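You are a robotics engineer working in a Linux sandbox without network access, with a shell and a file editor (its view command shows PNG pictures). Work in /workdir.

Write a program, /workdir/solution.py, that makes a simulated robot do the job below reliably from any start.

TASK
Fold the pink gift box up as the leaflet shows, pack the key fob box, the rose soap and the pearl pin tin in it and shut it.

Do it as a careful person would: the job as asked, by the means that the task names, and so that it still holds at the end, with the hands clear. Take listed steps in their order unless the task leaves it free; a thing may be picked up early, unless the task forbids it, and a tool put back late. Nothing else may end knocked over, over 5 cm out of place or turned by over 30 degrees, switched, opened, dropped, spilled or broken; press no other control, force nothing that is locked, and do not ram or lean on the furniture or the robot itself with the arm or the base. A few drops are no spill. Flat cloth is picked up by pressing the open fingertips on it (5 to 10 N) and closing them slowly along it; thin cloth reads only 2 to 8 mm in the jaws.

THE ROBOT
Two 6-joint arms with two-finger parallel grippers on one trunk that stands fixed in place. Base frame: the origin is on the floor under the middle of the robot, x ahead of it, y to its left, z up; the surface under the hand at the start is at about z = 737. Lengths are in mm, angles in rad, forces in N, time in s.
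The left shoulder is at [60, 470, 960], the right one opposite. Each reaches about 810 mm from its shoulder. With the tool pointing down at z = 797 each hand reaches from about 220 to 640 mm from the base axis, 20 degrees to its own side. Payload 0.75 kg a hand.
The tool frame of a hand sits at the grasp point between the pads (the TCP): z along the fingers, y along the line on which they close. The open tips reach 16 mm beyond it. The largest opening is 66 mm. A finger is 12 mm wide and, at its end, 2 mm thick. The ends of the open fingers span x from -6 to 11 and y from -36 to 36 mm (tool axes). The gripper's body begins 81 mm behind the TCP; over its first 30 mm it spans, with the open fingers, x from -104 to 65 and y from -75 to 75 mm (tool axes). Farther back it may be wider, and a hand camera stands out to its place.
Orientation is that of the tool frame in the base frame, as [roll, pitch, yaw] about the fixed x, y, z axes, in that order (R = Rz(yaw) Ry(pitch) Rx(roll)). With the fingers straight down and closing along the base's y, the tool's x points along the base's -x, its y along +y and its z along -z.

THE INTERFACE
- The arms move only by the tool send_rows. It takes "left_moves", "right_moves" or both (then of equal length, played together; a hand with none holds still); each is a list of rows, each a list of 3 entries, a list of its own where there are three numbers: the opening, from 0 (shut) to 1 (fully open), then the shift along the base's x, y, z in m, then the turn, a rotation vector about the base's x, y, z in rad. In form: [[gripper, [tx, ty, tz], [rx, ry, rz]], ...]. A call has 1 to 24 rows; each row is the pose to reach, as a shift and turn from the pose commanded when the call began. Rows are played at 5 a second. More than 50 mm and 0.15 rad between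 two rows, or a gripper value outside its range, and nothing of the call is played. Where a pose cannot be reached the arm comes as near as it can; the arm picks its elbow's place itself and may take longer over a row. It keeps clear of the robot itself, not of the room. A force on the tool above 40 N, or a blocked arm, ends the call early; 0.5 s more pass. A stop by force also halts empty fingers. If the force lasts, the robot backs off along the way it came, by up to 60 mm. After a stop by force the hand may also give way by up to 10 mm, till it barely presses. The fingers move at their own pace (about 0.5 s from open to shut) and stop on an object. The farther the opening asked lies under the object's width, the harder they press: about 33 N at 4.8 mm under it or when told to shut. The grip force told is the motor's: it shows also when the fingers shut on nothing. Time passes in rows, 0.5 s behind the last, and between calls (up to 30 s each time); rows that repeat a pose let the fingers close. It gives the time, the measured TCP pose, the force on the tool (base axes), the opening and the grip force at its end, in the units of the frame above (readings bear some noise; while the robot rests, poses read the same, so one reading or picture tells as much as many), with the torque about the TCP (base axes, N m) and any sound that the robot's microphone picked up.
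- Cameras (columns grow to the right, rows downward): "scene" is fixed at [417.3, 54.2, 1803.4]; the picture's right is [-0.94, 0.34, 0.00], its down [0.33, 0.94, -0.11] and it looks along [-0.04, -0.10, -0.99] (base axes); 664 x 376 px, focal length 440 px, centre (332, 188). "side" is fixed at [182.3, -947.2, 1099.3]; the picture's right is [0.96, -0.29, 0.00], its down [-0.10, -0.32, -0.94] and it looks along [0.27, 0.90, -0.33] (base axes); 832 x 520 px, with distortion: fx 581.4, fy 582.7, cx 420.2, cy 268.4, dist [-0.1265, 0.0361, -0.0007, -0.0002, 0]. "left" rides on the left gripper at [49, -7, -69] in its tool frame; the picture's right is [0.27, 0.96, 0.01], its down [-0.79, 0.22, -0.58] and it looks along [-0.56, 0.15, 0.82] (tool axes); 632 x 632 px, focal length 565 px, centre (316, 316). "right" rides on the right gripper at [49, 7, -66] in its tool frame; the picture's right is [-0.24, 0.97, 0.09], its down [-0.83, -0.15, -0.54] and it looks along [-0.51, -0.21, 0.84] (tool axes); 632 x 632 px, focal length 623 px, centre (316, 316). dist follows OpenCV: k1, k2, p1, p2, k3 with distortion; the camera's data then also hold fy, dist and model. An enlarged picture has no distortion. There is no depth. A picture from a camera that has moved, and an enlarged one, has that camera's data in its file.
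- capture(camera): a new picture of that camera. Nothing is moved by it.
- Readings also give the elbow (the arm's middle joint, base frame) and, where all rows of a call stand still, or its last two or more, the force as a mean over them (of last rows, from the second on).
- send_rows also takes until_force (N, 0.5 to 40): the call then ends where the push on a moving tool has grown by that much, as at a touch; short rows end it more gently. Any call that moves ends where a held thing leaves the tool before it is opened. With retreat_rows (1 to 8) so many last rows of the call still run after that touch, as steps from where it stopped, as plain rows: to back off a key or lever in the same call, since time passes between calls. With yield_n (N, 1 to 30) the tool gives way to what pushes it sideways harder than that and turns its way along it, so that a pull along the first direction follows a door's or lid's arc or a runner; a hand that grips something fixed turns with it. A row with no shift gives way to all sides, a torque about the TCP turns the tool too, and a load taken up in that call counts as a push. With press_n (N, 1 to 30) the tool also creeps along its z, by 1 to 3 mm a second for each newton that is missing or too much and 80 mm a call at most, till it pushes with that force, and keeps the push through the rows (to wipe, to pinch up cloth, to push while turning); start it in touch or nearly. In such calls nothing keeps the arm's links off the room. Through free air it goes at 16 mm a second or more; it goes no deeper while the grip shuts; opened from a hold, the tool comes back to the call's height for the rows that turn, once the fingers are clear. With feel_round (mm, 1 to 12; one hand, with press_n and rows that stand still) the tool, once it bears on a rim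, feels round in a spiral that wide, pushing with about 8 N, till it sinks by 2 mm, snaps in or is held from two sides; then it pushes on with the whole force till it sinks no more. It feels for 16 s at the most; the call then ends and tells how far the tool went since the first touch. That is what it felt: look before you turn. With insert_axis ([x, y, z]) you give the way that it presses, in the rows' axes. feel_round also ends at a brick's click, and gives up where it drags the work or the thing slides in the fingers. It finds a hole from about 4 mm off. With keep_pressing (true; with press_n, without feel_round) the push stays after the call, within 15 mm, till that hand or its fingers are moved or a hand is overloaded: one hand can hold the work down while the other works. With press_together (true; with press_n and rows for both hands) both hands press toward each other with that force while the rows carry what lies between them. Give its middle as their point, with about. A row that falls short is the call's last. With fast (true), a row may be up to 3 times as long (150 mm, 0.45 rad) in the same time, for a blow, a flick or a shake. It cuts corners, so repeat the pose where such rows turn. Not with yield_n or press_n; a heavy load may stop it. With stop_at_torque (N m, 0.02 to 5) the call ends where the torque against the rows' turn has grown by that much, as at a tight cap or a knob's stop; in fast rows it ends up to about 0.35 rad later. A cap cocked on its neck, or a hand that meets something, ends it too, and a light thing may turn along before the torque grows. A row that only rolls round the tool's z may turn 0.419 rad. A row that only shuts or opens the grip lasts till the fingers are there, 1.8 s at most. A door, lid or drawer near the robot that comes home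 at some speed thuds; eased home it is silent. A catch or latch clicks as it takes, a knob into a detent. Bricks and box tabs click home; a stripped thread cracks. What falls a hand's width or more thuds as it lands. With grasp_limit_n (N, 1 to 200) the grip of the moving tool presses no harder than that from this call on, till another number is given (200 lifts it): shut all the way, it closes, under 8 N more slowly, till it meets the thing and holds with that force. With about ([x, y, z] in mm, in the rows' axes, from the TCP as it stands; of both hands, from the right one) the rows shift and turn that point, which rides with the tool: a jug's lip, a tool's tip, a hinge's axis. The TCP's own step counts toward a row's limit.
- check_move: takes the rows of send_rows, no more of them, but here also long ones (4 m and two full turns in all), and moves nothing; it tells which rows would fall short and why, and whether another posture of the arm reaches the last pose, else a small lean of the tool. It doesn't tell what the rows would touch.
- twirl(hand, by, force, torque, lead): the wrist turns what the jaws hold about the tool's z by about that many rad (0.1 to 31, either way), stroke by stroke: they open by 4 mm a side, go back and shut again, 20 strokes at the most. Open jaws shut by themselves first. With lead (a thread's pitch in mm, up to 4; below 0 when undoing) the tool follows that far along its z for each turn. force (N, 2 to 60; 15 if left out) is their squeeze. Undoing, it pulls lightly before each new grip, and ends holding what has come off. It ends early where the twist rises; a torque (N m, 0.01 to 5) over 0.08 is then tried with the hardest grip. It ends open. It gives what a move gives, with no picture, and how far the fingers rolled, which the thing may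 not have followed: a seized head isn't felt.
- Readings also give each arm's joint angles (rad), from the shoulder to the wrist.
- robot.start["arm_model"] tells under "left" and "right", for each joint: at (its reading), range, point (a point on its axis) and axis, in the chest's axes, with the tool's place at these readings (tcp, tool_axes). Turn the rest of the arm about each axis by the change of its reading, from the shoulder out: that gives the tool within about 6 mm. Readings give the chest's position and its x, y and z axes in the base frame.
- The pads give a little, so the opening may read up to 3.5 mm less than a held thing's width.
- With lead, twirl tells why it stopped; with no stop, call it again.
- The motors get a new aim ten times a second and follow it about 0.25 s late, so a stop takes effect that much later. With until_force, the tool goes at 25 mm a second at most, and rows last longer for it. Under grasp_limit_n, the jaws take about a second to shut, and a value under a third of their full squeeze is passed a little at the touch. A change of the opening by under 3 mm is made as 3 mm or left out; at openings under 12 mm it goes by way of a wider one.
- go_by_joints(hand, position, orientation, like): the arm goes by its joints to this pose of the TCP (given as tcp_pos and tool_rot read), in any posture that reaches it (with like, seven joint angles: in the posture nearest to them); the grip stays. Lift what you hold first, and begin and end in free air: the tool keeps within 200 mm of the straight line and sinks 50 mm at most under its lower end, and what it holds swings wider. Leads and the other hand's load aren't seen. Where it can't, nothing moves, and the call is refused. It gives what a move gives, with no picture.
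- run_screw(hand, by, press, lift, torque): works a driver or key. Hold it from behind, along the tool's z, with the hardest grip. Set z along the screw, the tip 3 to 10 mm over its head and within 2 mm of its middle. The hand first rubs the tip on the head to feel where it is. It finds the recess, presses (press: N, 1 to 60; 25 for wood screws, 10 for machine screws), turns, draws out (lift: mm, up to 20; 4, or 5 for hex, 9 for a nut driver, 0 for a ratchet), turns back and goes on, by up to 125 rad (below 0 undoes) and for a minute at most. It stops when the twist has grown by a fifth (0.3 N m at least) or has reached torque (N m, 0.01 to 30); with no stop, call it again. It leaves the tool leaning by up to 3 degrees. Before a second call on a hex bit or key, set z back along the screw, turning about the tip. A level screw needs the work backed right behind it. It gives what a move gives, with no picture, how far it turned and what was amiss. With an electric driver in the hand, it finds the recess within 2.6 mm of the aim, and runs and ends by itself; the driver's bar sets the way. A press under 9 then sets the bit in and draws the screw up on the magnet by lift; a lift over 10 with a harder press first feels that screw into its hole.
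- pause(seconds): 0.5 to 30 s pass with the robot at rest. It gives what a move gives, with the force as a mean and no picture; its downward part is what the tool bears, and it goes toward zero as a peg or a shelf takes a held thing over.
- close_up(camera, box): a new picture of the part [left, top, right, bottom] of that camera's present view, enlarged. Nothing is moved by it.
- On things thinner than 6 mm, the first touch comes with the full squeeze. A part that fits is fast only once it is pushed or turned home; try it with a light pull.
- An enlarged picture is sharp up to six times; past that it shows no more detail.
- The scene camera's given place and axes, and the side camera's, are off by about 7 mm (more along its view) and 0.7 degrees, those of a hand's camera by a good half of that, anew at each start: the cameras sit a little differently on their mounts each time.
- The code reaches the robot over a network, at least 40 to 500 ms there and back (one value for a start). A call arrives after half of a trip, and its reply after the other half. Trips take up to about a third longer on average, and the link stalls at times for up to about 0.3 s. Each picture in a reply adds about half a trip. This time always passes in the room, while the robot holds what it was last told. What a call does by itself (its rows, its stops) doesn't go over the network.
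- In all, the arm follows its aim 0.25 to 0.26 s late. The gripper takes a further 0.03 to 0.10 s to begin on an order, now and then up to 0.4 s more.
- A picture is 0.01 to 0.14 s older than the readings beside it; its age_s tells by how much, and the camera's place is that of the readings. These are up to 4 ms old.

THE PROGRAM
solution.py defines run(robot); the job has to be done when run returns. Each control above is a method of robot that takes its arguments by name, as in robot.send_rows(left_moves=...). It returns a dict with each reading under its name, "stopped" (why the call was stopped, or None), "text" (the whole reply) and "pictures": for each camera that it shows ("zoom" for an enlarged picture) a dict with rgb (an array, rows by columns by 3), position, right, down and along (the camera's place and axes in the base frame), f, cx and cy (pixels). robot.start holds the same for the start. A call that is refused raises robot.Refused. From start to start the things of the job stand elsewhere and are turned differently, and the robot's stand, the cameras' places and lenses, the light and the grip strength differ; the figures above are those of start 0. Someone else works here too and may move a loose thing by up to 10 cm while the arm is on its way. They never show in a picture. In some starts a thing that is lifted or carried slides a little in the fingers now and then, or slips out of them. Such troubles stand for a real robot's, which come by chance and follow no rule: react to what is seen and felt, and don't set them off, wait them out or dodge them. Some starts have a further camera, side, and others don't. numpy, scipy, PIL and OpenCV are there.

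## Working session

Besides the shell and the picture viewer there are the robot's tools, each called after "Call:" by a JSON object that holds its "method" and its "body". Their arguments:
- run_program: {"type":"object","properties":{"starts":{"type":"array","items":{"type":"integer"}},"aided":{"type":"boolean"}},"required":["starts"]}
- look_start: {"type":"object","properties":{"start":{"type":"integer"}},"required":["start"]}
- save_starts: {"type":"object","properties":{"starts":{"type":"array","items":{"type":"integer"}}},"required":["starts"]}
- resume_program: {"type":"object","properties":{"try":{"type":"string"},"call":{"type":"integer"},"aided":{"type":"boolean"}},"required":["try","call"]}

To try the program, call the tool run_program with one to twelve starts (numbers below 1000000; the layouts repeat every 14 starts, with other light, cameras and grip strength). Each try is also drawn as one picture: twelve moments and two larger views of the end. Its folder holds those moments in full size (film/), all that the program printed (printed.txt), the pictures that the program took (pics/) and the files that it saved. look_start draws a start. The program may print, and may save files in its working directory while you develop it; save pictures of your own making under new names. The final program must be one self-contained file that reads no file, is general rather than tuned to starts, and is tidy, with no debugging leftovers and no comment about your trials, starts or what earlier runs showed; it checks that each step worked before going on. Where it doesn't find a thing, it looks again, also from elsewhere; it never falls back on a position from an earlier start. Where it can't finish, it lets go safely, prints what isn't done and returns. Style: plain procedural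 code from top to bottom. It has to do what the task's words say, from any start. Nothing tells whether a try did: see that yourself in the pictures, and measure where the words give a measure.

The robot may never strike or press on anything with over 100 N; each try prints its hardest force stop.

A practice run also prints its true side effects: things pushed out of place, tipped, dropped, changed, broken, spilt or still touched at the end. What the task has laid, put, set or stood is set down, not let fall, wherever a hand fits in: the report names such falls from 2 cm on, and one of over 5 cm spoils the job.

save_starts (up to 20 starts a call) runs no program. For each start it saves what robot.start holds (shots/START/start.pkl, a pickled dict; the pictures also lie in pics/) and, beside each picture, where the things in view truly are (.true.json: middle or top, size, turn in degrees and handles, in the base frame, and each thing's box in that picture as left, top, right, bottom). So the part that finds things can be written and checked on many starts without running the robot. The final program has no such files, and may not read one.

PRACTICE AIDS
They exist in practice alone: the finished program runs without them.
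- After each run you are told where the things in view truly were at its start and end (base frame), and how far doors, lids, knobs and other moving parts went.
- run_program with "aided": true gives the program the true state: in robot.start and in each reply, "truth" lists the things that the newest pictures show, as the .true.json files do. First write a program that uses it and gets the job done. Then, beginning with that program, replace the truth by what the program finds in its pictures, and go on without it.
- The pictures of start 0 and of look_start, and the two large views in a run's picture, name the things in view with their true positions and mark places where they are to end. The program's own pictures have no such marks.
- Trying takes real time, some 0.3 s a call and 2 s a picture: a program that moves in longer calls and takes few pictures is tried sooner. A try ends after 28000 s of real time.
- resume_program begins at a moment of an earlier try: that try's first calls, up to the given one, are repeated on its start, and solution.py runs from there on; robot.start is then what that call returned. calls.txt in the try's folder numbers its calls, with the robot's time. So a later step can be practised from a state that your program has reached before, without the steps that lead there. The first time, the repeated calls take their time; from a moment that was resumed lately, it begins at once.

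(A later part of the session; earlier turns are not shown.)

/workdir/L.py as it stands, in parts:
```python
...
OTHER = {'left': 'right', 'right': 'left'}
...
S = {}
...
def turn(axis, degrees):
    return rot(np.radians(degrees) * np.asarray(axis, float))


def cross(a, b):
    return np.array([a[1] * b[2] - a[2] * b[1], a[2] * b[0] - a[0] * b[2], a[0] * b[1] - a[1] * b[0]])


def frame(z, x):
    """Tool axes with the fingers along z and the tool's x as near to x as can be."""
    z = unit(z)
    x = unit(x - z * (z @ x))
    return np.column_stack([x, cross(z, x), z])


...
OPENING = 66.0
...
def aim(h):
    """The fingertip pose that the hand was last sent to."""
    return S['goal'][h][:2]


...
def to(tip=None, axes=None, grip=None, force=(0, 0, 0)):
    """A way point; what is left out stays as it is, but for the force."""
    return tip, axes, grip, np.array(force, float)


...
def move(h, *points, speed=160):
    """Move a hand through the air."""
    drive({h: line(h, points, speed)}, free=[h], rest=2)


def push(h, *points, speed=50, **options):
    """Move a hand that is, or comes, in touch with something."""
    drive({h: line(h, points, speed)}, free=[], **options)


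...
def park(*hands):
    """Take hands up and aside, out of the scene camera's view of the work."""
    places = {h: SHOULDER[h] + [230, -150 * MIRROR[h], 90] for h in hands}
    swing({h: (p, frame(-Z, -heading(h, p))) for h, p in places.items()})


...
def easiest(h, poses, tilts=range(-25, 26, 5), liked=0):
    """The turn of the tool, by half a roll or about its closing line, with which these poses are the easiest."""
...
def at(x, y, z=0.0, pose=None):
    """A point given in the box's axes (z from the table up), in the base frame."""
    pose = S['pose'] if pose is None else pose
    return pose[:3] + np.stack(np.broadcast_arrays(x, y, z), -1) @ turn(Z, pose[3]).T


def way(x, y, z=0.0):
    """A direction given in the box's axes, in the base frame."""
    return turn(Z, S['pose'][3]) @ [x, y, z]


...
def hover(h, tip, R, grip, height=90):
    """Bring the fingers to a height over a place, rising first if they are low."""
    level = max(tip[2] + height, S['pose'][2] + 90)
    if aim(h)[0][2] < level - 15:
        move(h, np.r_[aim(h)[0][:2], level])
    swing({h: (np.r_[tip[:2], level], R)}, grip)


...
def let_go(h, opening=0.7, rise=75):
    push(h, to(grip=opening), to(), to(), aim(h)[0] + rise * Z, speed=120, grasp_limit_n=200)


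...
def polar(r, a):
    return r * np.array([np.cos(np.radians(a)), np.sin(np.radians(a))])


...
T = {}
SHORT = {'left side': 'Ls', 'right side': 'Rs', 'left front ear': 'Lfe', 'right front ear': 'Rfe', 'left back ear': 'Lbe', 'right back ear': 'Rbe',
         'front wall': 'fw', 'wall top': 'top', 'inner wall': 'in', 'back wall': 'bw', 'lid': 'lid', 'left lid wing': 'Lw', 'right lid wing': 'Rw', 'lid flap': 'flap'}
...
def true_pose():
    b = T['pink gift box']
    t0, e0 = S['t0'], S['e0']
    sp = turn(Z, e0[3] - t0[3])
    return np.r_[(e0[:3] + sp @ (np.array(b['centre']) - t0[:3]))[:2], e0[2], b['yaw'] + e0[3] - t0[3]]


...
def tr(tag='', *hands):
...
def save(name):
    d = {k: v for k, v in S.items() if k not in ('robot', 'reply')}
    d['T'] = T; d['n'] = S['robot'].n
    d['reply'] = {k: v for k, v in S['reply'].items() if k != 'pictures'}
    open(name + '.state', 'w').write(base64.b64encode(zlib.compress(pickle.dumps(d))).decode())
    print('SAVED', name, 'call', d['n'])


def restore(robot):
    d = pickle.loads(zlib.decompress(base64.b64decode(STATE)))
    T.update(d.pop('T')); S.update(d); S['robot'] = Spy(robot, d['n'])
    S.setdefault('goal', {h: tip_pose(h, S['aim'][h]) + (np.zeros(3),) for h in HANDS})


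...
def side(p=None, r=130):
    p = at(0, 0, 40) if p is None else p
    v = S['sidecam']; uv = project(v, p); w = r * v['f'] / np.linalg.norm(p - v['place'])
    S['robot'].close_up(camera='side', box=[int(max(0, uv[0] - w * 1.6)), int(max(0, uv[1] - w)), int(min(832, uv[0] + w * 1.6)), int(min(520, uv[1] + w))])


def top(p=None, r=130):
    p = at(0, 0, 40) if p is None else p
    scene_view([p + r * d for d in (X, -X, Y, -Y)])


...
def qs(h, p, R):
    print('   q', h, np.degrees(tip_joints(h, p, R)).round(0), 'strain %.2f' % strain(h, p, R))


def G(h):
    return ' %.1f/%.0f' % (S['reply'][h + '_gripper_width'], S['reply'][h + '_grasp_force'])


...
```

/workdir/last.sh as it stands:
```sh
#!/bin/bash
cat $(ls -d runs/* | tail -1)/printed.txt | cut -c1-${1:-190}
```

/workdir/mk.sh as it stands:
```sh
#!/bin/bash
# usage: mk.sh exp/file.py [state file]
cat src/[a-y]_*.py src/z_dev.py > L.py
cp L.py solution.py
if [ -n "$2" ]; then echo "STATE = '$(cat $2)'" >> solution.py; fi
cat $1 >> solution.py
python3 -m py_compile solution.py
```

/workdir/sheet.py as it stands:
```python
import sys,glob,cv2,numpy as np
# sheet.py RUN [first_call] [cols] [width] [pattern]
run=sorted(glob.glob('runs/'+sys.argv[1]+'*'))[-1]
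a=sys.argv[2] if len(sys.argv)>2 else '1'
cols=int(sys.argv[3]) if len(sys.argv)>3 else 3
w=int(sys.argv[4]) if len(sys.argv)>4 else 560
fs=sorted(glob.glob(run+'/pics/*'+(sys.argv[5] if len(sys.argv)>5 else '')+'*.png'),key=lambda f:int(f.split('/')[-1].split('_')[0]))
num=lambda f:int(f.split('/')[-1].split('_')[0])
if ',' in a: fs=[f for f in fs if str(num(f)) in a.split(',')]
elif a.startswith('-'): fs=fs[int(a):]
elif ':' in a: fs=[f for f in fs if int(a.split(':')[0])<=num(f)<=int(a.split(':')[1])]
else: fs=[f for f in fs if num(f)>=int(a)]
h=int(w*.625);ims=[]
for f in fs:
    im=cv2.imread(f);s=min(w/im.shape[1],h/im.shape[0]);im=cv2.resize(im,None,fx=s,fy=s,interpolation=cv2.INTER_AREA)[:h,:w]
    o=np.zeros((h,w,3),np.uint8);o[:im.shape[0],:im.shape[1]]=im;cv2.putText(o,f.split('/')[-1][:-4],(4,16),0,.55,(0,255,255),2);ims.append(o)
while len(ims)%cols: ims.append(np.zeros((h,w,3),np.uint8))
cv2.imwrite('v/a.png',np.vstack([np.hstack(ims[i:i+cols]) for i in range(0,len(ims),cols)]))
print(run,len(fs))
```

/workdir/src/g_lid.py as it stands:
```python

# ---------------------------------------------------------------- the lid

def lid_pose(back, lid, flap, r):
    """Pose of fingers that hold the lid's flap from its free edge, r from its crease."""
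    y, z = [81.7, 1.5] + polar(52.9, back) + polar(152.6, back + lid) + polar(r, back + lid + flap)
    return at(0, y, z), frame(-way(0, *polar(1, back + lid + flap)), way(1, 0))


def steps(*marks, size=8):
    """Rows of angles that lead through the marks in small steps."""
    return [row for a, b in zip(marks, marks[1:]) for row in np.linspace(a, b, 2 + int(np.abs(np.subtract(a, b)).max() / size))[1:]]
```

View /workdir/v/a.png

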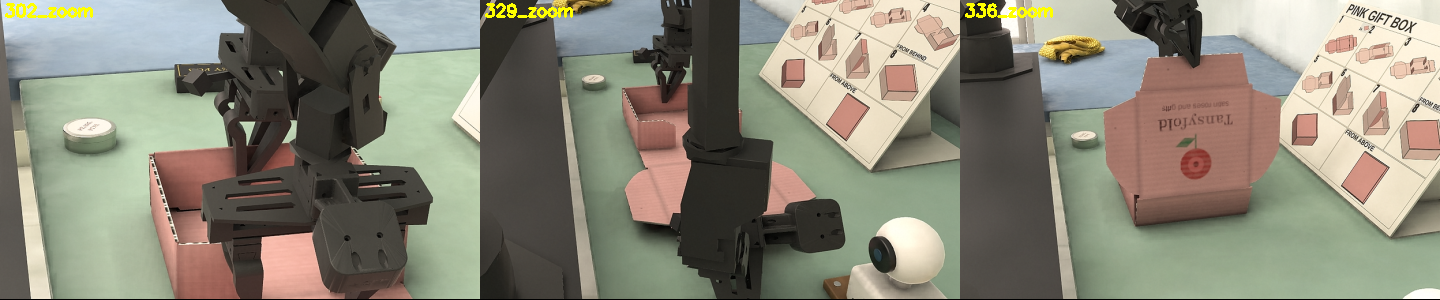

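```bash
cd /workdir && cat >> src/g_lid.py <<'E'

def carry_flap(h, change, *marks):
    push(h, *[to(p, R @ change) for p, R in [lid_pose(*m, 20) for m in steps(*marks)]], speed=120, rest=8)


def raise_lid(h):
    """Tip the tray till the lid is off the table, take the lid by its flap, and crease the back wall and the lid."""
    tip, R = aim(OTHER[h])
    push(OTHER[h], to(tip + 6 * Z, turn(way(1, 0), 16) @ R))
    change = easiest(h, [lid_pose(*m, 20) for m in steps((14, 0, 21), (35, 0, 0), (95, 0, 0), (15, 88, 0), size=15)])
    leaning = lid_pose(35, 0, 0, 20)[1] @ change

    def under(angle, r):
        return at(0, *([81.7, 1.5] + polar(r, angle) + polar(OPENING / 2, 125)))
    hover(h, under(10, 285), leaning, 1, height=60)
    move(h, under(10, 285))
    move(h, under(13, 225))
    side(at(0, 200, 80), 200); tr('scoop')  # DEV
    push(OTHER[h], to(tip, R), to(force=-12 * Z))
    push(h, *[under(angle, 225) for angle in (20, 27, 35)], speed=100)
    push(h, to(lid_pose(36, 0, 0, 20)[0], grip=0), rest=4, speed=100)
    tr('pinch' + G(h), h)  # DEV
    carry_flap(h, change, (36, 0, 0), (98, 0, 0))
    tr('up', h)  # DEV
    carry_flap(h, change, (98, 0, 0), (12, 90, 0))
    tr('lid', h)  # DEV
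    carry_flap(h, change, (12, 90, 0), (33, 50, 0))
    let_go(h, 1, 60)


def wing_frame(sx, back, lid, s=110):
    """A point of a wing's crease, and the directions along the lid, outward, and to the lid's inside."""
    along = way(0, *polar(1, back + lid))
    return at(82.1 * sx, *([81.7, 1.5] + polar(52.9, back))) + s * along, along, way(sx, 0), way(0, *polar(1, back + lid + 90))


def twist_wing(h, sx, back, lid):
    hinge, along, out, inward = wing_frame(sx, back, lid)
    spokes = [polar(1, a) @ [out, inward] for a in np.linspace(0, 128, 17)]
    poses = [(hinge + 31 * spoke, frame(-along, spoke)) for spoke in spokes]
    change = easiest(h, poses[::2], [0])
    path = [to(p, R @ change) for p, R in poses]
    qs(h, *path[0][:2]); qs(h, *path[-1][:2])  # DEV
    hover(h, path[0][0] + 60 * along, path[0][1], 1, height=50)
    move(h, path[0][0] + 60 * along, path[0])
    push(h, to(grip=0), rest=3)
    tr('pinch' + G(h), h)  # DEV
    push(h, *path[1:], speed=100, rest=6)
    tr('twisted' + G(h), h); side(hinge, 150)  # DEV
    push(h, *path[:8:-1], speed=100)
    push(h, to(grip=0.4), to(), to(), aim(h)[0] + 50 * along + 20 * out, speed=100)


def squeeze_wing(h, sx, back, lid):
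    hinge, along, out, inward = wing_frame(sx, back, lid)

    def straddle(angle, r):
        behind, on_wing = np.array([-r, -3]), polar(r, angle) + polar(3, angle - 90)
        middle, across = (behind + on_wing) / 2 @ [out, inward], (on_wing - behind) @ [out, inward]
        return hinge + middle, frame(-along, cross(across, along)), np.linalg.norm(across) / OPENING
    poses = [straddle(a, r) for a, r in ((55, 34), (75, 35), (95, 37), (115, 39), (135, 41), (155, 42))]
    change = easiest(h, [p[:2] for p in poses], [0])
    path = [to(p, R @ change, grip) for p, R, grip in poses]
    qs(h, *path[0][:2]); qs(h, *path[-1][:2])  # DEV
    hover(h, path[0][0] + 105 * along, path[0][1], path[0][2], height=0)
    move(h, path[0])
    tr('astride' + G(h), h); side(hinge, 150)  # DEV
    push(h, *path[1:4])
    tr('half' + G(h), h)  # DEV
    push(h, *path[4:], rest=8)
    tr('squeezed' + G(h), h); side(hinge, 150)  # DEV
    push(h, *path[::-1], speed=100)
    move(h, path[0][0] + 105 * along)

E
cat > exp/e28.py <<'E'
def run(robot):
    restore(robot)
    for k in ('left back ear', 'right back ear', 'left side', 'left front ear', 'right side', 'right front ear', 'front wall', 'wall top', 'inner wall'): SHORT.pop(k)
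    push('left', to(), aim('left')[0] + [-10, 45, 0], speed=100)
    top(r=300); S['pose'] = true_pose()
    raise_lid('right')
    park('right'); top(r=250); tr('raised'); S['pose'] = true_pose(); save('lidup')
    for sx in (1, -1):
        twist_wing('right', sx, T['back wall']['now'], T['lid']['now'])
        tr('free')
        squeeze_wing('right', sx, T['back wall']['now'], T['lid']['now'])
        park('right'); top(r=250); tr('done'); S['pose'] = true_pose()
    save('wings')
E
./mk.sh exp/e28.py runs/056_start4/clicked.state
```

```text
(no output)
```

Call:
{"method": "resume_program", "body": {"try": "056_start4", "call": 267, "aided": true}}

```text
start 4: the program crashed; ended at 710 s after 30 calls; force stops 1, the hardest at 40 N; side effects: order box front is still touched; order box inner is still touched; order box flap is still touched; picture: runs/057_start4/film.png
truly, at the start (base frame, mm): pink gift box middle [395.0, -13.0, 735.0], turned -179.0 degrees; key fob box middle [404.0, 385.0, 743.0], turned 174.0 degrees; pink gift box inside top [395.0, -15.0, 737.0], turned -179.0 degrees; rose soap middle [523.0, 276.0, 743.0], turned -164.0 degrees; pearl pin tin middle [251.0, 241.0, 743.0], turned 58.0 degrees; pink gift box right side middle [282.0, -16.0, 735.0], turned to -0.0 degrees (shut 90.0, open 0.0); pink gift box front wall middle [393.0, 95.0, 735.0], turned to -0.0 degrees (shut 90.0, open 0.0); pink gift box right front ear middle [280.0, 92.0, 735.0], turned to -0.0 degrees (shut 90.0, open 0.0); pink gift box wall top middle [392.0, 125.0, 735.0], turned to -0.0 degrees (shut 90.0, open 0.0); pink gift box back wall middle [397.0, -121.0, 735.0], turned to -0.0 degrees (shut 90.0, open 0.0); pink gift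 box inner wall middle [391.0, 154.0, 735.0], turned to -0.0 degrees (shut 90.0, open 0.0); pink gift box right back ear middle [284.0, -123.0, 735.0], turned to 0.0 degrees (shut 90.0, open 0.0); pink gift box left side middle [508.0, -11.0, 735.0], turned to -0.0 degrees (shut 90.0, open 0.0); pink gift box left front ear middle [506.0, 97.0, 735.0], turned to -0.0 degrees (shut 90.0, open 0.0); pink gift box left back ear middle [510.0, -118.0, 735.0], turned to 0.0 degrees (shut 90.0, open 0.0); pink gift box lid middle [399.0, -224.0, 735.0], turned to 0.0 degrees (shut 90.0, open 0.0)
truly, at the end (base frame, mm): pink gift box middle [367.0, 40.0, 735.0], turned -179.0 degrees; key fob box middle [404.0, 385.0, 743.0], turned 174.0 degrees; pink gift box inside top [367.0, 38.0, 737.0], turned -179.0 degrees; rose soap middle [523.0, 276.0, 743.0], turned -164.0 degrees; pearl pin tin middle [251.0, 241.0, 743.0], turned 58.0 degrees; pink gift box inner wall middle [366.0, 115.0, 763.0], turned to 100.4 degrees (shut 90.0, open 0.0); pink gift box front wall middle [366.0, 121.0, 762.0], turned to 89.8 degrees (shut 90.0, open 0.0); pink gift box wall top middle [366.0, 118.0, 789.0], turned to 80.1 degrees (shut 90.0, open 0.0); pink gift box right front ear middle [309.0, 118.0, 762.0], turned to 89.6 degrees (shut 90.0, open 0.0); pink gift box left front ear middle [424.0, 119.0, 762.0], turned to 89.6 degrees (shut 90.0, open 0.0); pink gift box lid flap middle [369.0, -136.0, 904.0], turned to -21.5 degrees (shut 90.0, open 0.0); pink gift box right side middle [280.0, 39.0, 762.0], turned to 89.5 degrees (shut 90.0, open 0.0); pink gift box left side middle [454.0, 41.0, 762.0], turned to 89.2 degrees (shut 90.0, open 0.0); pink gift box right lid wing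 middle [279.0, -92.0, 817.0], turned to 67.7 degrees (shut 90.0, open 0.0); pink gift box lid middle [369.0, -109.0, 810.0], turned to 79.1 degrees (shut 90.0, open 0.0); pink gift box right back ear middle [311.0, -42.0, 762.0], turned to 84.4 degrees (shut 90.0, open 0.0)
truly, parts that move: pink gift box right side turns from 90 (shut) to 0 (open) degrees: -0 at the start, -0 to 89.9 on the way, 89.5 at the end; pink gift box front wall turns from 90 (shut) to 0 (open) degrees: -0 at the start, -0 to 90.6 on the way, 89.8 at the end; pink gift box right front ear turns from 90 (shut) to 0 (open) degrees: -0 at the start, -0 to 89.6 on the way, 89.6 at the end; pink gift box wall top turns from 90 (shut) to 0 (open) degrees: -0 at the start, -0 to 80.7 on the way, 80.1 at the end; pink gift box back wall turns from 90 (shut) to 0 (open) degrees: -0 at the start, -2 to 90.4 on the way, -0 at the end; pink gift box inner wall turns from 90 (shut) to 0 (open) degrees: -0 at the start, -0 to 123.6 on the way, 100.4 at the end; pink gift box right back ear turns from 90 (shut) to 0 (open) degrees: 0 at the start, 0 to 89.9 on the way, 84.4 at the end; pink gift box left side turns from 90 (shut) to 0 (open) degrees: -0 at the start, -0 to 89.9 on the way, 89.2 at the end
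[274] scoop bw~-2.0 Rw=1.3 box[-1.  2.] -0 t15
[277] pinch 1.8/33 bw~-2.0 lid=11.1 Rw=1.3 flap=-1.8 box[0. 1.] 1 t2 | r [ -2.2 266.6 133. ] e[-2.2  2.5 -1. ] F[-0.  1.  2.]
[279] up bw=90.4 lid=10.6 Rw=1.3 flap=-2.8 box[0. 0.] 1 t0 | r [ -1.5  49.6 225.6] e[-1.5 -0.7  0.8] F[ 5. 10. -2.]
[280] lid bw~90.4 lid=88.3 Rw=1.3 box[0. 0.] 1 t0 | r [ -2.   96.3 184. ] e[-2.  -1.2  2.7] F[ 1. -0.  5.]
[284] raised bw=30.1 lid=44.4 Rw=1.3 box[0. 0.] 1 t0
SAVED lidup call 284
   q right [  57.    9.  116.   12.   42. -130.] strain 0.00
   q right [ 53.  17. 102.  12.  49.  -5.] strain 0.00
[289] pinch 1.8/33 bw=29.3 lid=45.0 box[0. 0.] 0 t0 | r [114.2 156.9 132.5] e[ 1.1  0.  -1.6] F[-2. -1.  2.]
[291] twisted 2.0/33 bw=31.4 lid=41.5 Rw=123.5 flap=-25.6 box[0. 0.] 0 t0 | r [ 65.5 133.3 141.4] e[ 2.5 -0.   0.9] F[4. 6. 1.]
[294] free bw=29.9 lid=42.1 Rw=67.7 flap=-10.8 box[0. 0.] 0 t0
   q right [ 52.  13. 110.  16.  44. -20.] strain 0.00
   q right [ 47.  16. 105.  17.  46.  26.] strain 0.00
   [297] stops so far: 1, the hardest at 40 N
   [297] stopped in row 4 (right hand): the force on the tool passed its limit at 40 N (the readings are from after the stop); the commanded pose is now the measured one
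Traceback (most recent call last):
  File "solution.py", line 955, in run
    squeeze_wing('right', sx, T['back wall']['now'], T['lid']['now'])
    ~~~~~~~~~~~~^^^^^^^^^^^^^^^^^^^^^^^^^^^^^^^^^^^^^^^^^^^^^^^^^^^^^
  File "solution.py", line 816, in squeeze_wing
    move(h, path[0])
    ~~~~^^^^^^^^^^^^
  File "solution.py", line 212, in move
    drive({h: line(h, points, speed)}, free=[h], rest=2)
    ~~~~~^^^^^^^^^^^^^^^^^^^^^^^^^^^^^^^^^^^^^^^^^^^^^^^
  File "solution.py", line 183, in drive
    raise RuntimeError('a move was stopped: %s' % (stopped or 'out of reach'))
RuntimeError: a move was stopped: stopped in row 4 (right hand): the force on the tool passed its limit at 40 N (the readings are from after the stop); the commanded pose is now the measured one
```

```bash
cd /workdir && ./last.sh | head -16; python3 sheet.py 057 -11 4 420
```

```text
[274] scoop bw~-2.0 Rw=1.3 box[-1.  2.] -0 t15
[277] pinch 1.8/33 bw~-2.0 lid=11.1 Rw=1.3 flap=-1.8 box[0. 1.] 1 t2 | r [ -2.2 266.6 133. ] e[-2.2  2.5 -1. ] F[-0.  1.  2.]
[279] up bw=90.4 lid=10.6 Rw=1.3 flap=-2.8 box[0. 0.] 1 t0 | r [ -1.5  49.6 225.6] e[-1.5 -0.7  0.8] F[ 5. 10. -2.]
[280] lid bw~90.4 lid=88.3 Rw=1.3 box[0. 0.] 1 t0 | r [ -2.   96.3 184. ] e[-2.  -1.2  2.7] F[ 1. -0.  5.]
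[284] raised bw=30.1 lid=44.4 Rw=1.3 box[0. 0.] 1 t0
SAVED lidup call 284
   q right [  57.    9.  116.   12.   42. -130.] strain 0.00
   q right [ 53.  17. 102.  12.  49.  -5.] strain 0.00
[289] pinch 1.8/33 bw=29.3 lid=45.0 box[0. 0.] 0 t0 | r [114.2 156.9 132.5] e[ 1.1  0.  -1.6] F[-2. -1.  2.]
[291] twisted 2.0/33 bw=31.4 lid=41.5 Rw=123.5 flap=-25.6 box[0. 0.] 0 t0 | r [ 65.5 133.3 141.4] e[ 2.5 -0.   0.9] F[4. 6. 1.]
[294] free bw=29.9 lid=42.1 Rw=67.7 flap=-10.8 box[0. 0.] 0 t0
   q right [ 52.  13. 110.  16.  44. -20.] strain 0.00
   q right [ 47.  16. 105.  17.  46.  26.] strain 0.00
   [297] stops so far: 1, the hardest at 40 N
   [297] stopped in row 4 (right hand): the force on the tool passed its limit at 40 N (the readings are from after the stop); the commanded pose is now the measured one
Traceback (most recent call last):
runs/057_start4 4
```

View /workdir/v/a.png

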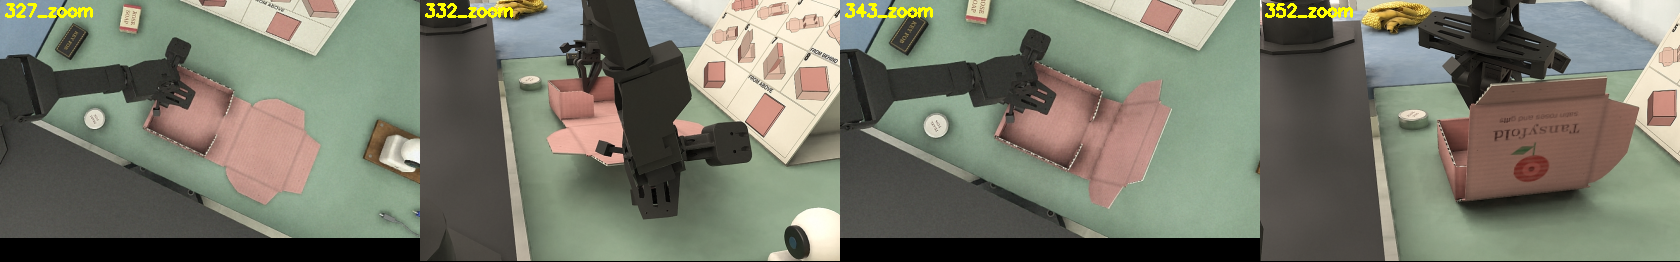

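```bash
cd /workdir && ls && ls src exp runs | head -150 && cat mk.sh last.sh && cat src/a_head.py src/b_arm.py
```

```text
L.py
__pycache__
a1.py
a2.py
a3.py
exp
geo.py
grid.py
last.sh
lay.py
mk.sh
pics
runs
sheet.py
shots
solution.py
src
start0
tab.py
util.py
v
exp:
e1.py
e10.py
e11.py
e12.py
e13.py
e14.py
e15.py
e16.py
e17.py
e18.py
e19.py
e2.py
e20.py
e21.py
e22.py
e23.py
e24.py
e25.py
e26.py
e26_click.py
e27.py
e28.py
e3.py
e4.py
e5.py
e6.py
e7.py
e8.py
e9.py

runs:
002_start0
003_start4
004_start0
005_start17
005_start4
006_start6
007_start6
008_start6
009_start0
010_start0
011_start0
012_start0
013_start0
014_start0
015_start0
016_start0
017_start0
018_start0
019_start0
020_start0
021_start0
022_start0
023_start0
024_start0
025_start0
026_start0
027_start4
028_start4
029_start4
030_start4
031_start4
032_start4
033_start4
034_start4
035_start4
036_start4
037_start4
038_start4
039_start4
040_start4
041_start4
042_start4
043_start4
044_start4
045_start4
046_start4
047_start4
048_start4
049_start4
050_start4
051_start4
052_start4
053_start4
054_start4
055_start4
056_start4
057_start4

src:
a_head.py
b_arm.py
c_see.py
d_cal.py
f_fold.py
g_lid.py
kin.py
lib0.py
vis0.py
z_dev.py
#!/bin/bash
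# usage: mk.sh exp/file.py [state file]
cat src/[a-y]_*.py src/z_dev.py > L.py
cp L.py solution.py
if [ -n "$2" ]; then echo "STATE = '$(cat $2)'" >> solution.py; fi
cat $1 >> solution.py
python3 -m py_compile solution.py
#!/bin/bash
cat $(ls -d runs/* | tail -1)/printed.txt | cut -c1-${1:-190}
"""Fold the pink mailer box, pack the three gifts and shut it."""
import re

import cv2
import numpy as np
from scipy.optimize import least_squares
from scipy.spatial.transform import Rotation

HANDS = ('left', 'right')
OTHER = {'left': 'right', 'right': 'left'}
X, Y, Z = np.eye(3)

# What the program knows at the moment: readings, commands, calibration, box.
S = {}


# ---------------------------------------------------------------- geometry

def unit(v):
    return np.asarray(v, float) / np.linalg.norm(v)


def rot(v):
    return cv2.Rodrigues(np.asarray(v, float))[0]


def rvec(R):
    return Rotation.from_matrix(R).as_rotvec()


def turn(axis, degrees):
    return rot(np.radians(degrees) * np.asarray(axis, float))


def cross(a, b):
    return np.array([a[1] * b[2] - a[2] * b[1], a[2] * b[0] - a[0] * b[2], a[0] * b[1] - a[1] * b[0]])


def frame(z, x):
    """Tool axes with the fingers along z and the tool's x as near to x as can be."""
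    z = unit(z)
    x = unit(x - z * (z @ x))
    return np.column_stack([x, cross(z, x), z])


# ---------------------------------------------------------------- the arms

MIRROR = {'left': -1.0, 'right': 1.0}
SHOULDER = {'left': np.array([60.0, 470.0, 960.0]), 'right': np.array([60.0, -470.0, 960.0])}
UPPER, BEND, FORE, WRIST = 305.85, 0.1960, 300.0, 199.8
FLANGE = np.array([[0.0, 0.0, 1.0], [0.0, 1.0, 0.0], [-1.0, 0.0, 0.0]])
TIP = np.array([3.0, 0.0, 15.0])  # middle of the fingers' ends, in tool axes
OPENING = 66.0
# How far friction lets each joint trail its command, and how far it sags per N m.
SLACK = np.radians([0.13, 0.72, 0.38, 0.14, 0.18, 0.15])
SAG = np.radians([0.0, 0.125, 0.14, 0.6, 0.28, 2.0])
STIFFNESS = np.array([100.0, 265.0, 227.0, 78.0, 37.0, 10.4])  # N m per rad


def fk(h, q):
    """TCP and tool axes for six joint angles."""
    R = rot(MIRROR[h] * q[0] * Z)
    p = SHOULDER[h] + R @ rot((q[1] + BEND) * Y)[:, 2] * UPPER
    R = R @ rot((q[1] + q[2] - np.pi / 2) * Y)
    p = p + R[:, 0] * FORE
    R = R @ rot(MIRROR[h] * q[3] * X) @ rot(q[4] * Y) @ rot(MIRROR[h] * q[5] * X)
    return p + R[:, 0] * WRIST, R @ FLANGE


def ik(h, p, R):
    """Joint angles, elbow up, for a pose of the TCP."""
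    m = MIRROR[h]
    w = p - WRIST * R[:, 2] - SHOULDER[h]
    d = np.clip(np.linalg.norm(w), 50, UPPER + FORE - 0.01)
    yaw = np.arctan2(w[1], w[0])
    lean = np.arctan2(np.hypot(w[0], w[1]), w[2]) - np.arccos((UPPER**2 + d**2 - FORE**2) / (2 * UPPER * d)) - BEND
    elbow = np.pi - np.arccos((UPPER**2 + FORE**2 - d**2) / (2 * UPPER * FORE)) + BEND
    M = (rot(yaw * Z) @ rot((lean + elbow - np.pi / 2) * Y)).T @ R @ FLANGE.T
    return np.array([m * yaw, lean, elbow, m * np.arctan2(M[1, 0], -M[2, 0]),
                     np.arccos(np.clip(M[0, 0], -1, 1)), m * np.arctan2(M[0, 1], M[0, 2])])


def sag(h, q):
    """How far the arm's weight turns each joint past its command."""
    def energy(q):
        p, R = fk(h, q)
        return 9.81e-3 * (1.35 * p[2] - 193.4 * R[2, 2] - 9 * R[2, 0] + 260 * np.cos(q[1] + BEND))
    here = energy(q)
    return SAG * np.array([0.0] + [(here - energy(q + 1e-4 * e)) / 1e-4 for e in np.eye(6)[1:]])


def read_pose(h, reply=None):
    reply = reply or S['reply']
    return np.array(reply[h + '_tcp_pos'], float), Rotation.from_euler('xyz', reply[h + '_tool_rot']).as_matrix()


def tip_pose(h, q):
    """True place of the fingertips, and the tool's axes, at these joint readings."""
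    p, R = fk(h, q + S['offset'][h])
    return p + R @ TIP, R


def tip_joints(h, tip, R, force=None):
    """Joint readings for a fingertip pose; with a force, the aim that makes the tips press so there."""
    q = ik(h, tip - R @ TIP, R) - S['offset'][h]
    if force is None or not np.any(force):
        return q
    here = tip_pose(h, q)[0]
    levers = np.array([tip_pose(h, q + 1e-4 * e)[0] - here for e in np.eye(6)]) * 10
    return q + levers @ force / STIFFNESS


def tip_now(h):
    return tip_pose(h, ik(h, *read_pose(h)))[0]


def aim(h):
    """The fingertip pose that the hand was last sent to."""
    return S['goal'][h][:2]


def take_over(h):
    """Make the hand's present pose the one that further moves begin from."""
    q = ik(h, *read_pose(h))
    S['aim'][h], S['drag'][h], S['bias'][h] = q, np.zeros(6), np.zeros(6)
    S['command'][h] = fk(h, q - 0.5 * sag(h, q))
    S['goal'][h] = tip_pose(h, q) + (np.zeros(3),)


def begin(robot):
    S.clear()
    S.update(robot=robot, reply=robot.start, aim={}, goal={}, drag={}, bias={}, command={}, mount={}, fingers={},
             offset={h: np.zeros(6) for h in HANDS}, grip={h: 1.0 for h in HANDS})
    for h in HANDS:
        take_over(h)


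def commands(h, path):
    """Poses to command so that the soft joints follow the path of (joints, grip, whether it bears down)."""
    out = []
    for q, grip, load in path:
        S['drag'][h] = np.clip(S['drag'][h] + (q - S['aim'][h]) / 6e-4, -1, 1)
        if load:
            S['drag'][h][1] = 1
        S['aim'][h], S['grip'][h] = q, grip
        out.append(fk(h, q - sag(h, q) + SLACK * S['drag'][h] - S['bias'][h]) + (grip,))
    return out


def split_long_rows(poses):
    """Put rows in between wherever a step is longer than the robot takes."""
    last = dict(S['command'])
    out = {h: [] for h in poses}
    for row in zip(*poses.values()):
        steps = [(p - last[h][0], rvec(R @ last[h][1].T)) for h, (p, R, _) in zip(poses, row)]
        n = 1 + int(max(max(np.linalg.norm(d) / 48, np.linalg.norm(w) / 0.145) for d, w in steps))
        for h, (p, R, grip), (d, w) in zip(poses, row, steps):
            out[h] += [(last[h][0] + d * k / n, rot(w * k / n) @ last[h][1], grip) for k in range(1, n + 1)]
            last[h] = p, R
    return out


def drive(paths, free, rest=1, **options):
    """Play paths of (joints, grip). Hands named in free end in the air: their miss is learnt."""
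    n = max(len(path) for path in paths.values()) + rest
    poses = split_long_rows({h: commands(h, (path + path[-1:] * n)[:n]) for h, path in paths.items()})
    done = 0
    while done < len(next(iter(poses.values()))):
        for h in poses:
            p0, R0 = S['command'][h]
            part = poses[h][done:done + 20]
            options[h + '_moves'] = [[float(g), ((p - p0) / 1000).tolist(), rvec(R @ R0.T).tolist()] for p, R, g in part]
            S['command'][h] = part[-1][:2]
        S['reply'] = S['robot'].send_rows(**options)
        stopped = S['reply']['stopped'] or ''
        short = [float(mm) + 50 * float(rad) for mm, rad in re.findall(r'short by ([\d.]+) mm and ([\d.]+)', S['reply']['text'])]
        if 'left the tool' in stopped:
            S['command'].update({h: read_pose(h) for h in poses})
            done += int(re.search(r'row (\d+)', stopped + 'row 20')[1])
        elif stopped or max(short, default=0) > 6:
            for h in poses:
                take_over(h)
            raise RuntimeError('a move was stopped: %s' % (stopped or 'out of reach'))
        else:
            done += 20
    for h in free:
        S['bias'][h] = S['bias'][h] + 0.8 * (ik(h, *read_pose(h)) - S['aim'][h])


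def to(tip=None, axes=None, grip=None, force=(0, 0, 0)):
    """A way point; what is left out stays as it is, but for the force."""
    return tip, axes, grip, np.array(force, float)


def line(h, points, speed):
    """Path of (joints, grip) along straight lines through way points, or through places of the tips."""
    (p0, R0, f0), grip = S['goal'][h], S['grip'][h]
    path = []
    for point in points:
        p, R, g, f = point if isinstance(point, tuple) else to(point)
        p, R, grip = p0 if p is None else p, R0 if R is None else R, grip if g is None else g
        w = rvec(R @ R0.T)
        n = 1 + int(max(np.linalg.norm(p - p0) * 5 / speed, np.linalg.norm(w) / 0.13, np.linalg.norm(f - f0) / 6))
        for t in np.arange(1, n + 1) / n:
            path.append((tip_joints(h, p0 + (p - p0) * t, rot(w * t) @ R0, f0 + (f - f0) * t), grip, f[2] < 0))
        p0, R0, f0 = S['goal'][h] = p, R, f
    return path


def move(h, *points, speed=160):
    """Move a hand through the air."""
    drive({h: line(h, points, speed)}, free=[h], rest=2)


def push(h, *points, speed=50, **options):
    """Move a hand that is, or comes, in touch with something."""
    drive({h: line(h, points, speed)}, free=[], **options)


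def effort(h):
    """The force at the fingertips that the learnt miss stands for."""
    q = S['aim'][h]
    levers = np.array([tip_pose(h, q + 1e-4 * e)[0] - tip_pose(h, q)[0] for e in np.eye(6)]) * 10
    return np.linalg.lstsq(levers, -S['bias'][h] * STIFFNESS, rcond=None)[0]


def relax(h):
    """Forget the miss that a hand has learnt while it pushed on something."""
    S['bias'][h] = np.zeros(6)


def swing(goals, grip=None):
    """Take hands by their joints to poses (tip, axes) in the free air."""
    paths = {}
    for h, (tip, R) in goals.items():
        q0, q1 = S['aim'][h], tip_joints(h, tip, R)
        n = 2 + int(max(np.linalg.norm(tip - aim(h)[0]) / 38, np.abs(q1 - q0).max() / 0.12))
        paths[h] = [(q0 + (q1 - q0) * k / n, S['grip'][h] if grip is None else grip, False) for k in range(1, n + 1)]
        S['goal'][h] = tip, R, np.zeros(3)
    drive(paths, free=list(goals), rest=3)


def heading(h, p):
    """Level direction from a shoulder to a point."""
    return unit((p - SHOULDER[h]) * [1, 1, 0])


def park(*hands):
    """Take hands up and aside, out of the scene camera's view of the work."""
    places = {h: SHOULDER[h] + [230, -150 * MIRROR[h], 90] for h in hands}
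    swing({h: (p, frame(-Z, -heading(h, p))) for h, p in places.items()})


def strain(h, tip, R):
    """0 for a pose that the arm takes with ease, over 1 for one that it should not be sent to."""
    q = np.degrees(tip_joints(h, tip, R))
    return max(0, (75 - q[2]) / 40, (q[2] - 150) / 18, (q[1] - 48) / 19, (40 - q[4]) / 24, (q[4] - 105) / 16,
               (abs(q[3]) - 90) / 50, (abs(q[5]) - 145) / 24)


def easiest(h, poses, tilts=range(-25, 26, 5), liked=0):
    """The turn of the tool, by half a roll or about its closing line, with which these poses are the easiest."""
    choices = []
    for roll in (0, 180):
        for tilt in tilts:
            change = turn(Y, tilt) @ turn(Z, roll)
            rolls = [tip_joints(h, p, R @ change)[5] for p, R in poses]
            worst = max(strain(h, p, R @ change) for p, R in poses) + 5 * (np.abs(np.diff(rolls + rolls[-1:])).max() > np.pi)
            choices.append((2 * worst**2 + abs(tilt - liked) / 60 + np.abs(rolls).mean() / 10, change))
    return min(choices, key=lambda c: c[0])[1]


def together(speed=50, **points):
    """Move both hands at once, each through its own way points, so that they end together."""
    paths = {h: line(h, points[h], speed) for h in points}
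    n = max(len(path) for path in paths.values())
    drive({h: [path[k * len(path) // n] for k in range(n)] for h, path in paths.items()}, free=[])
```

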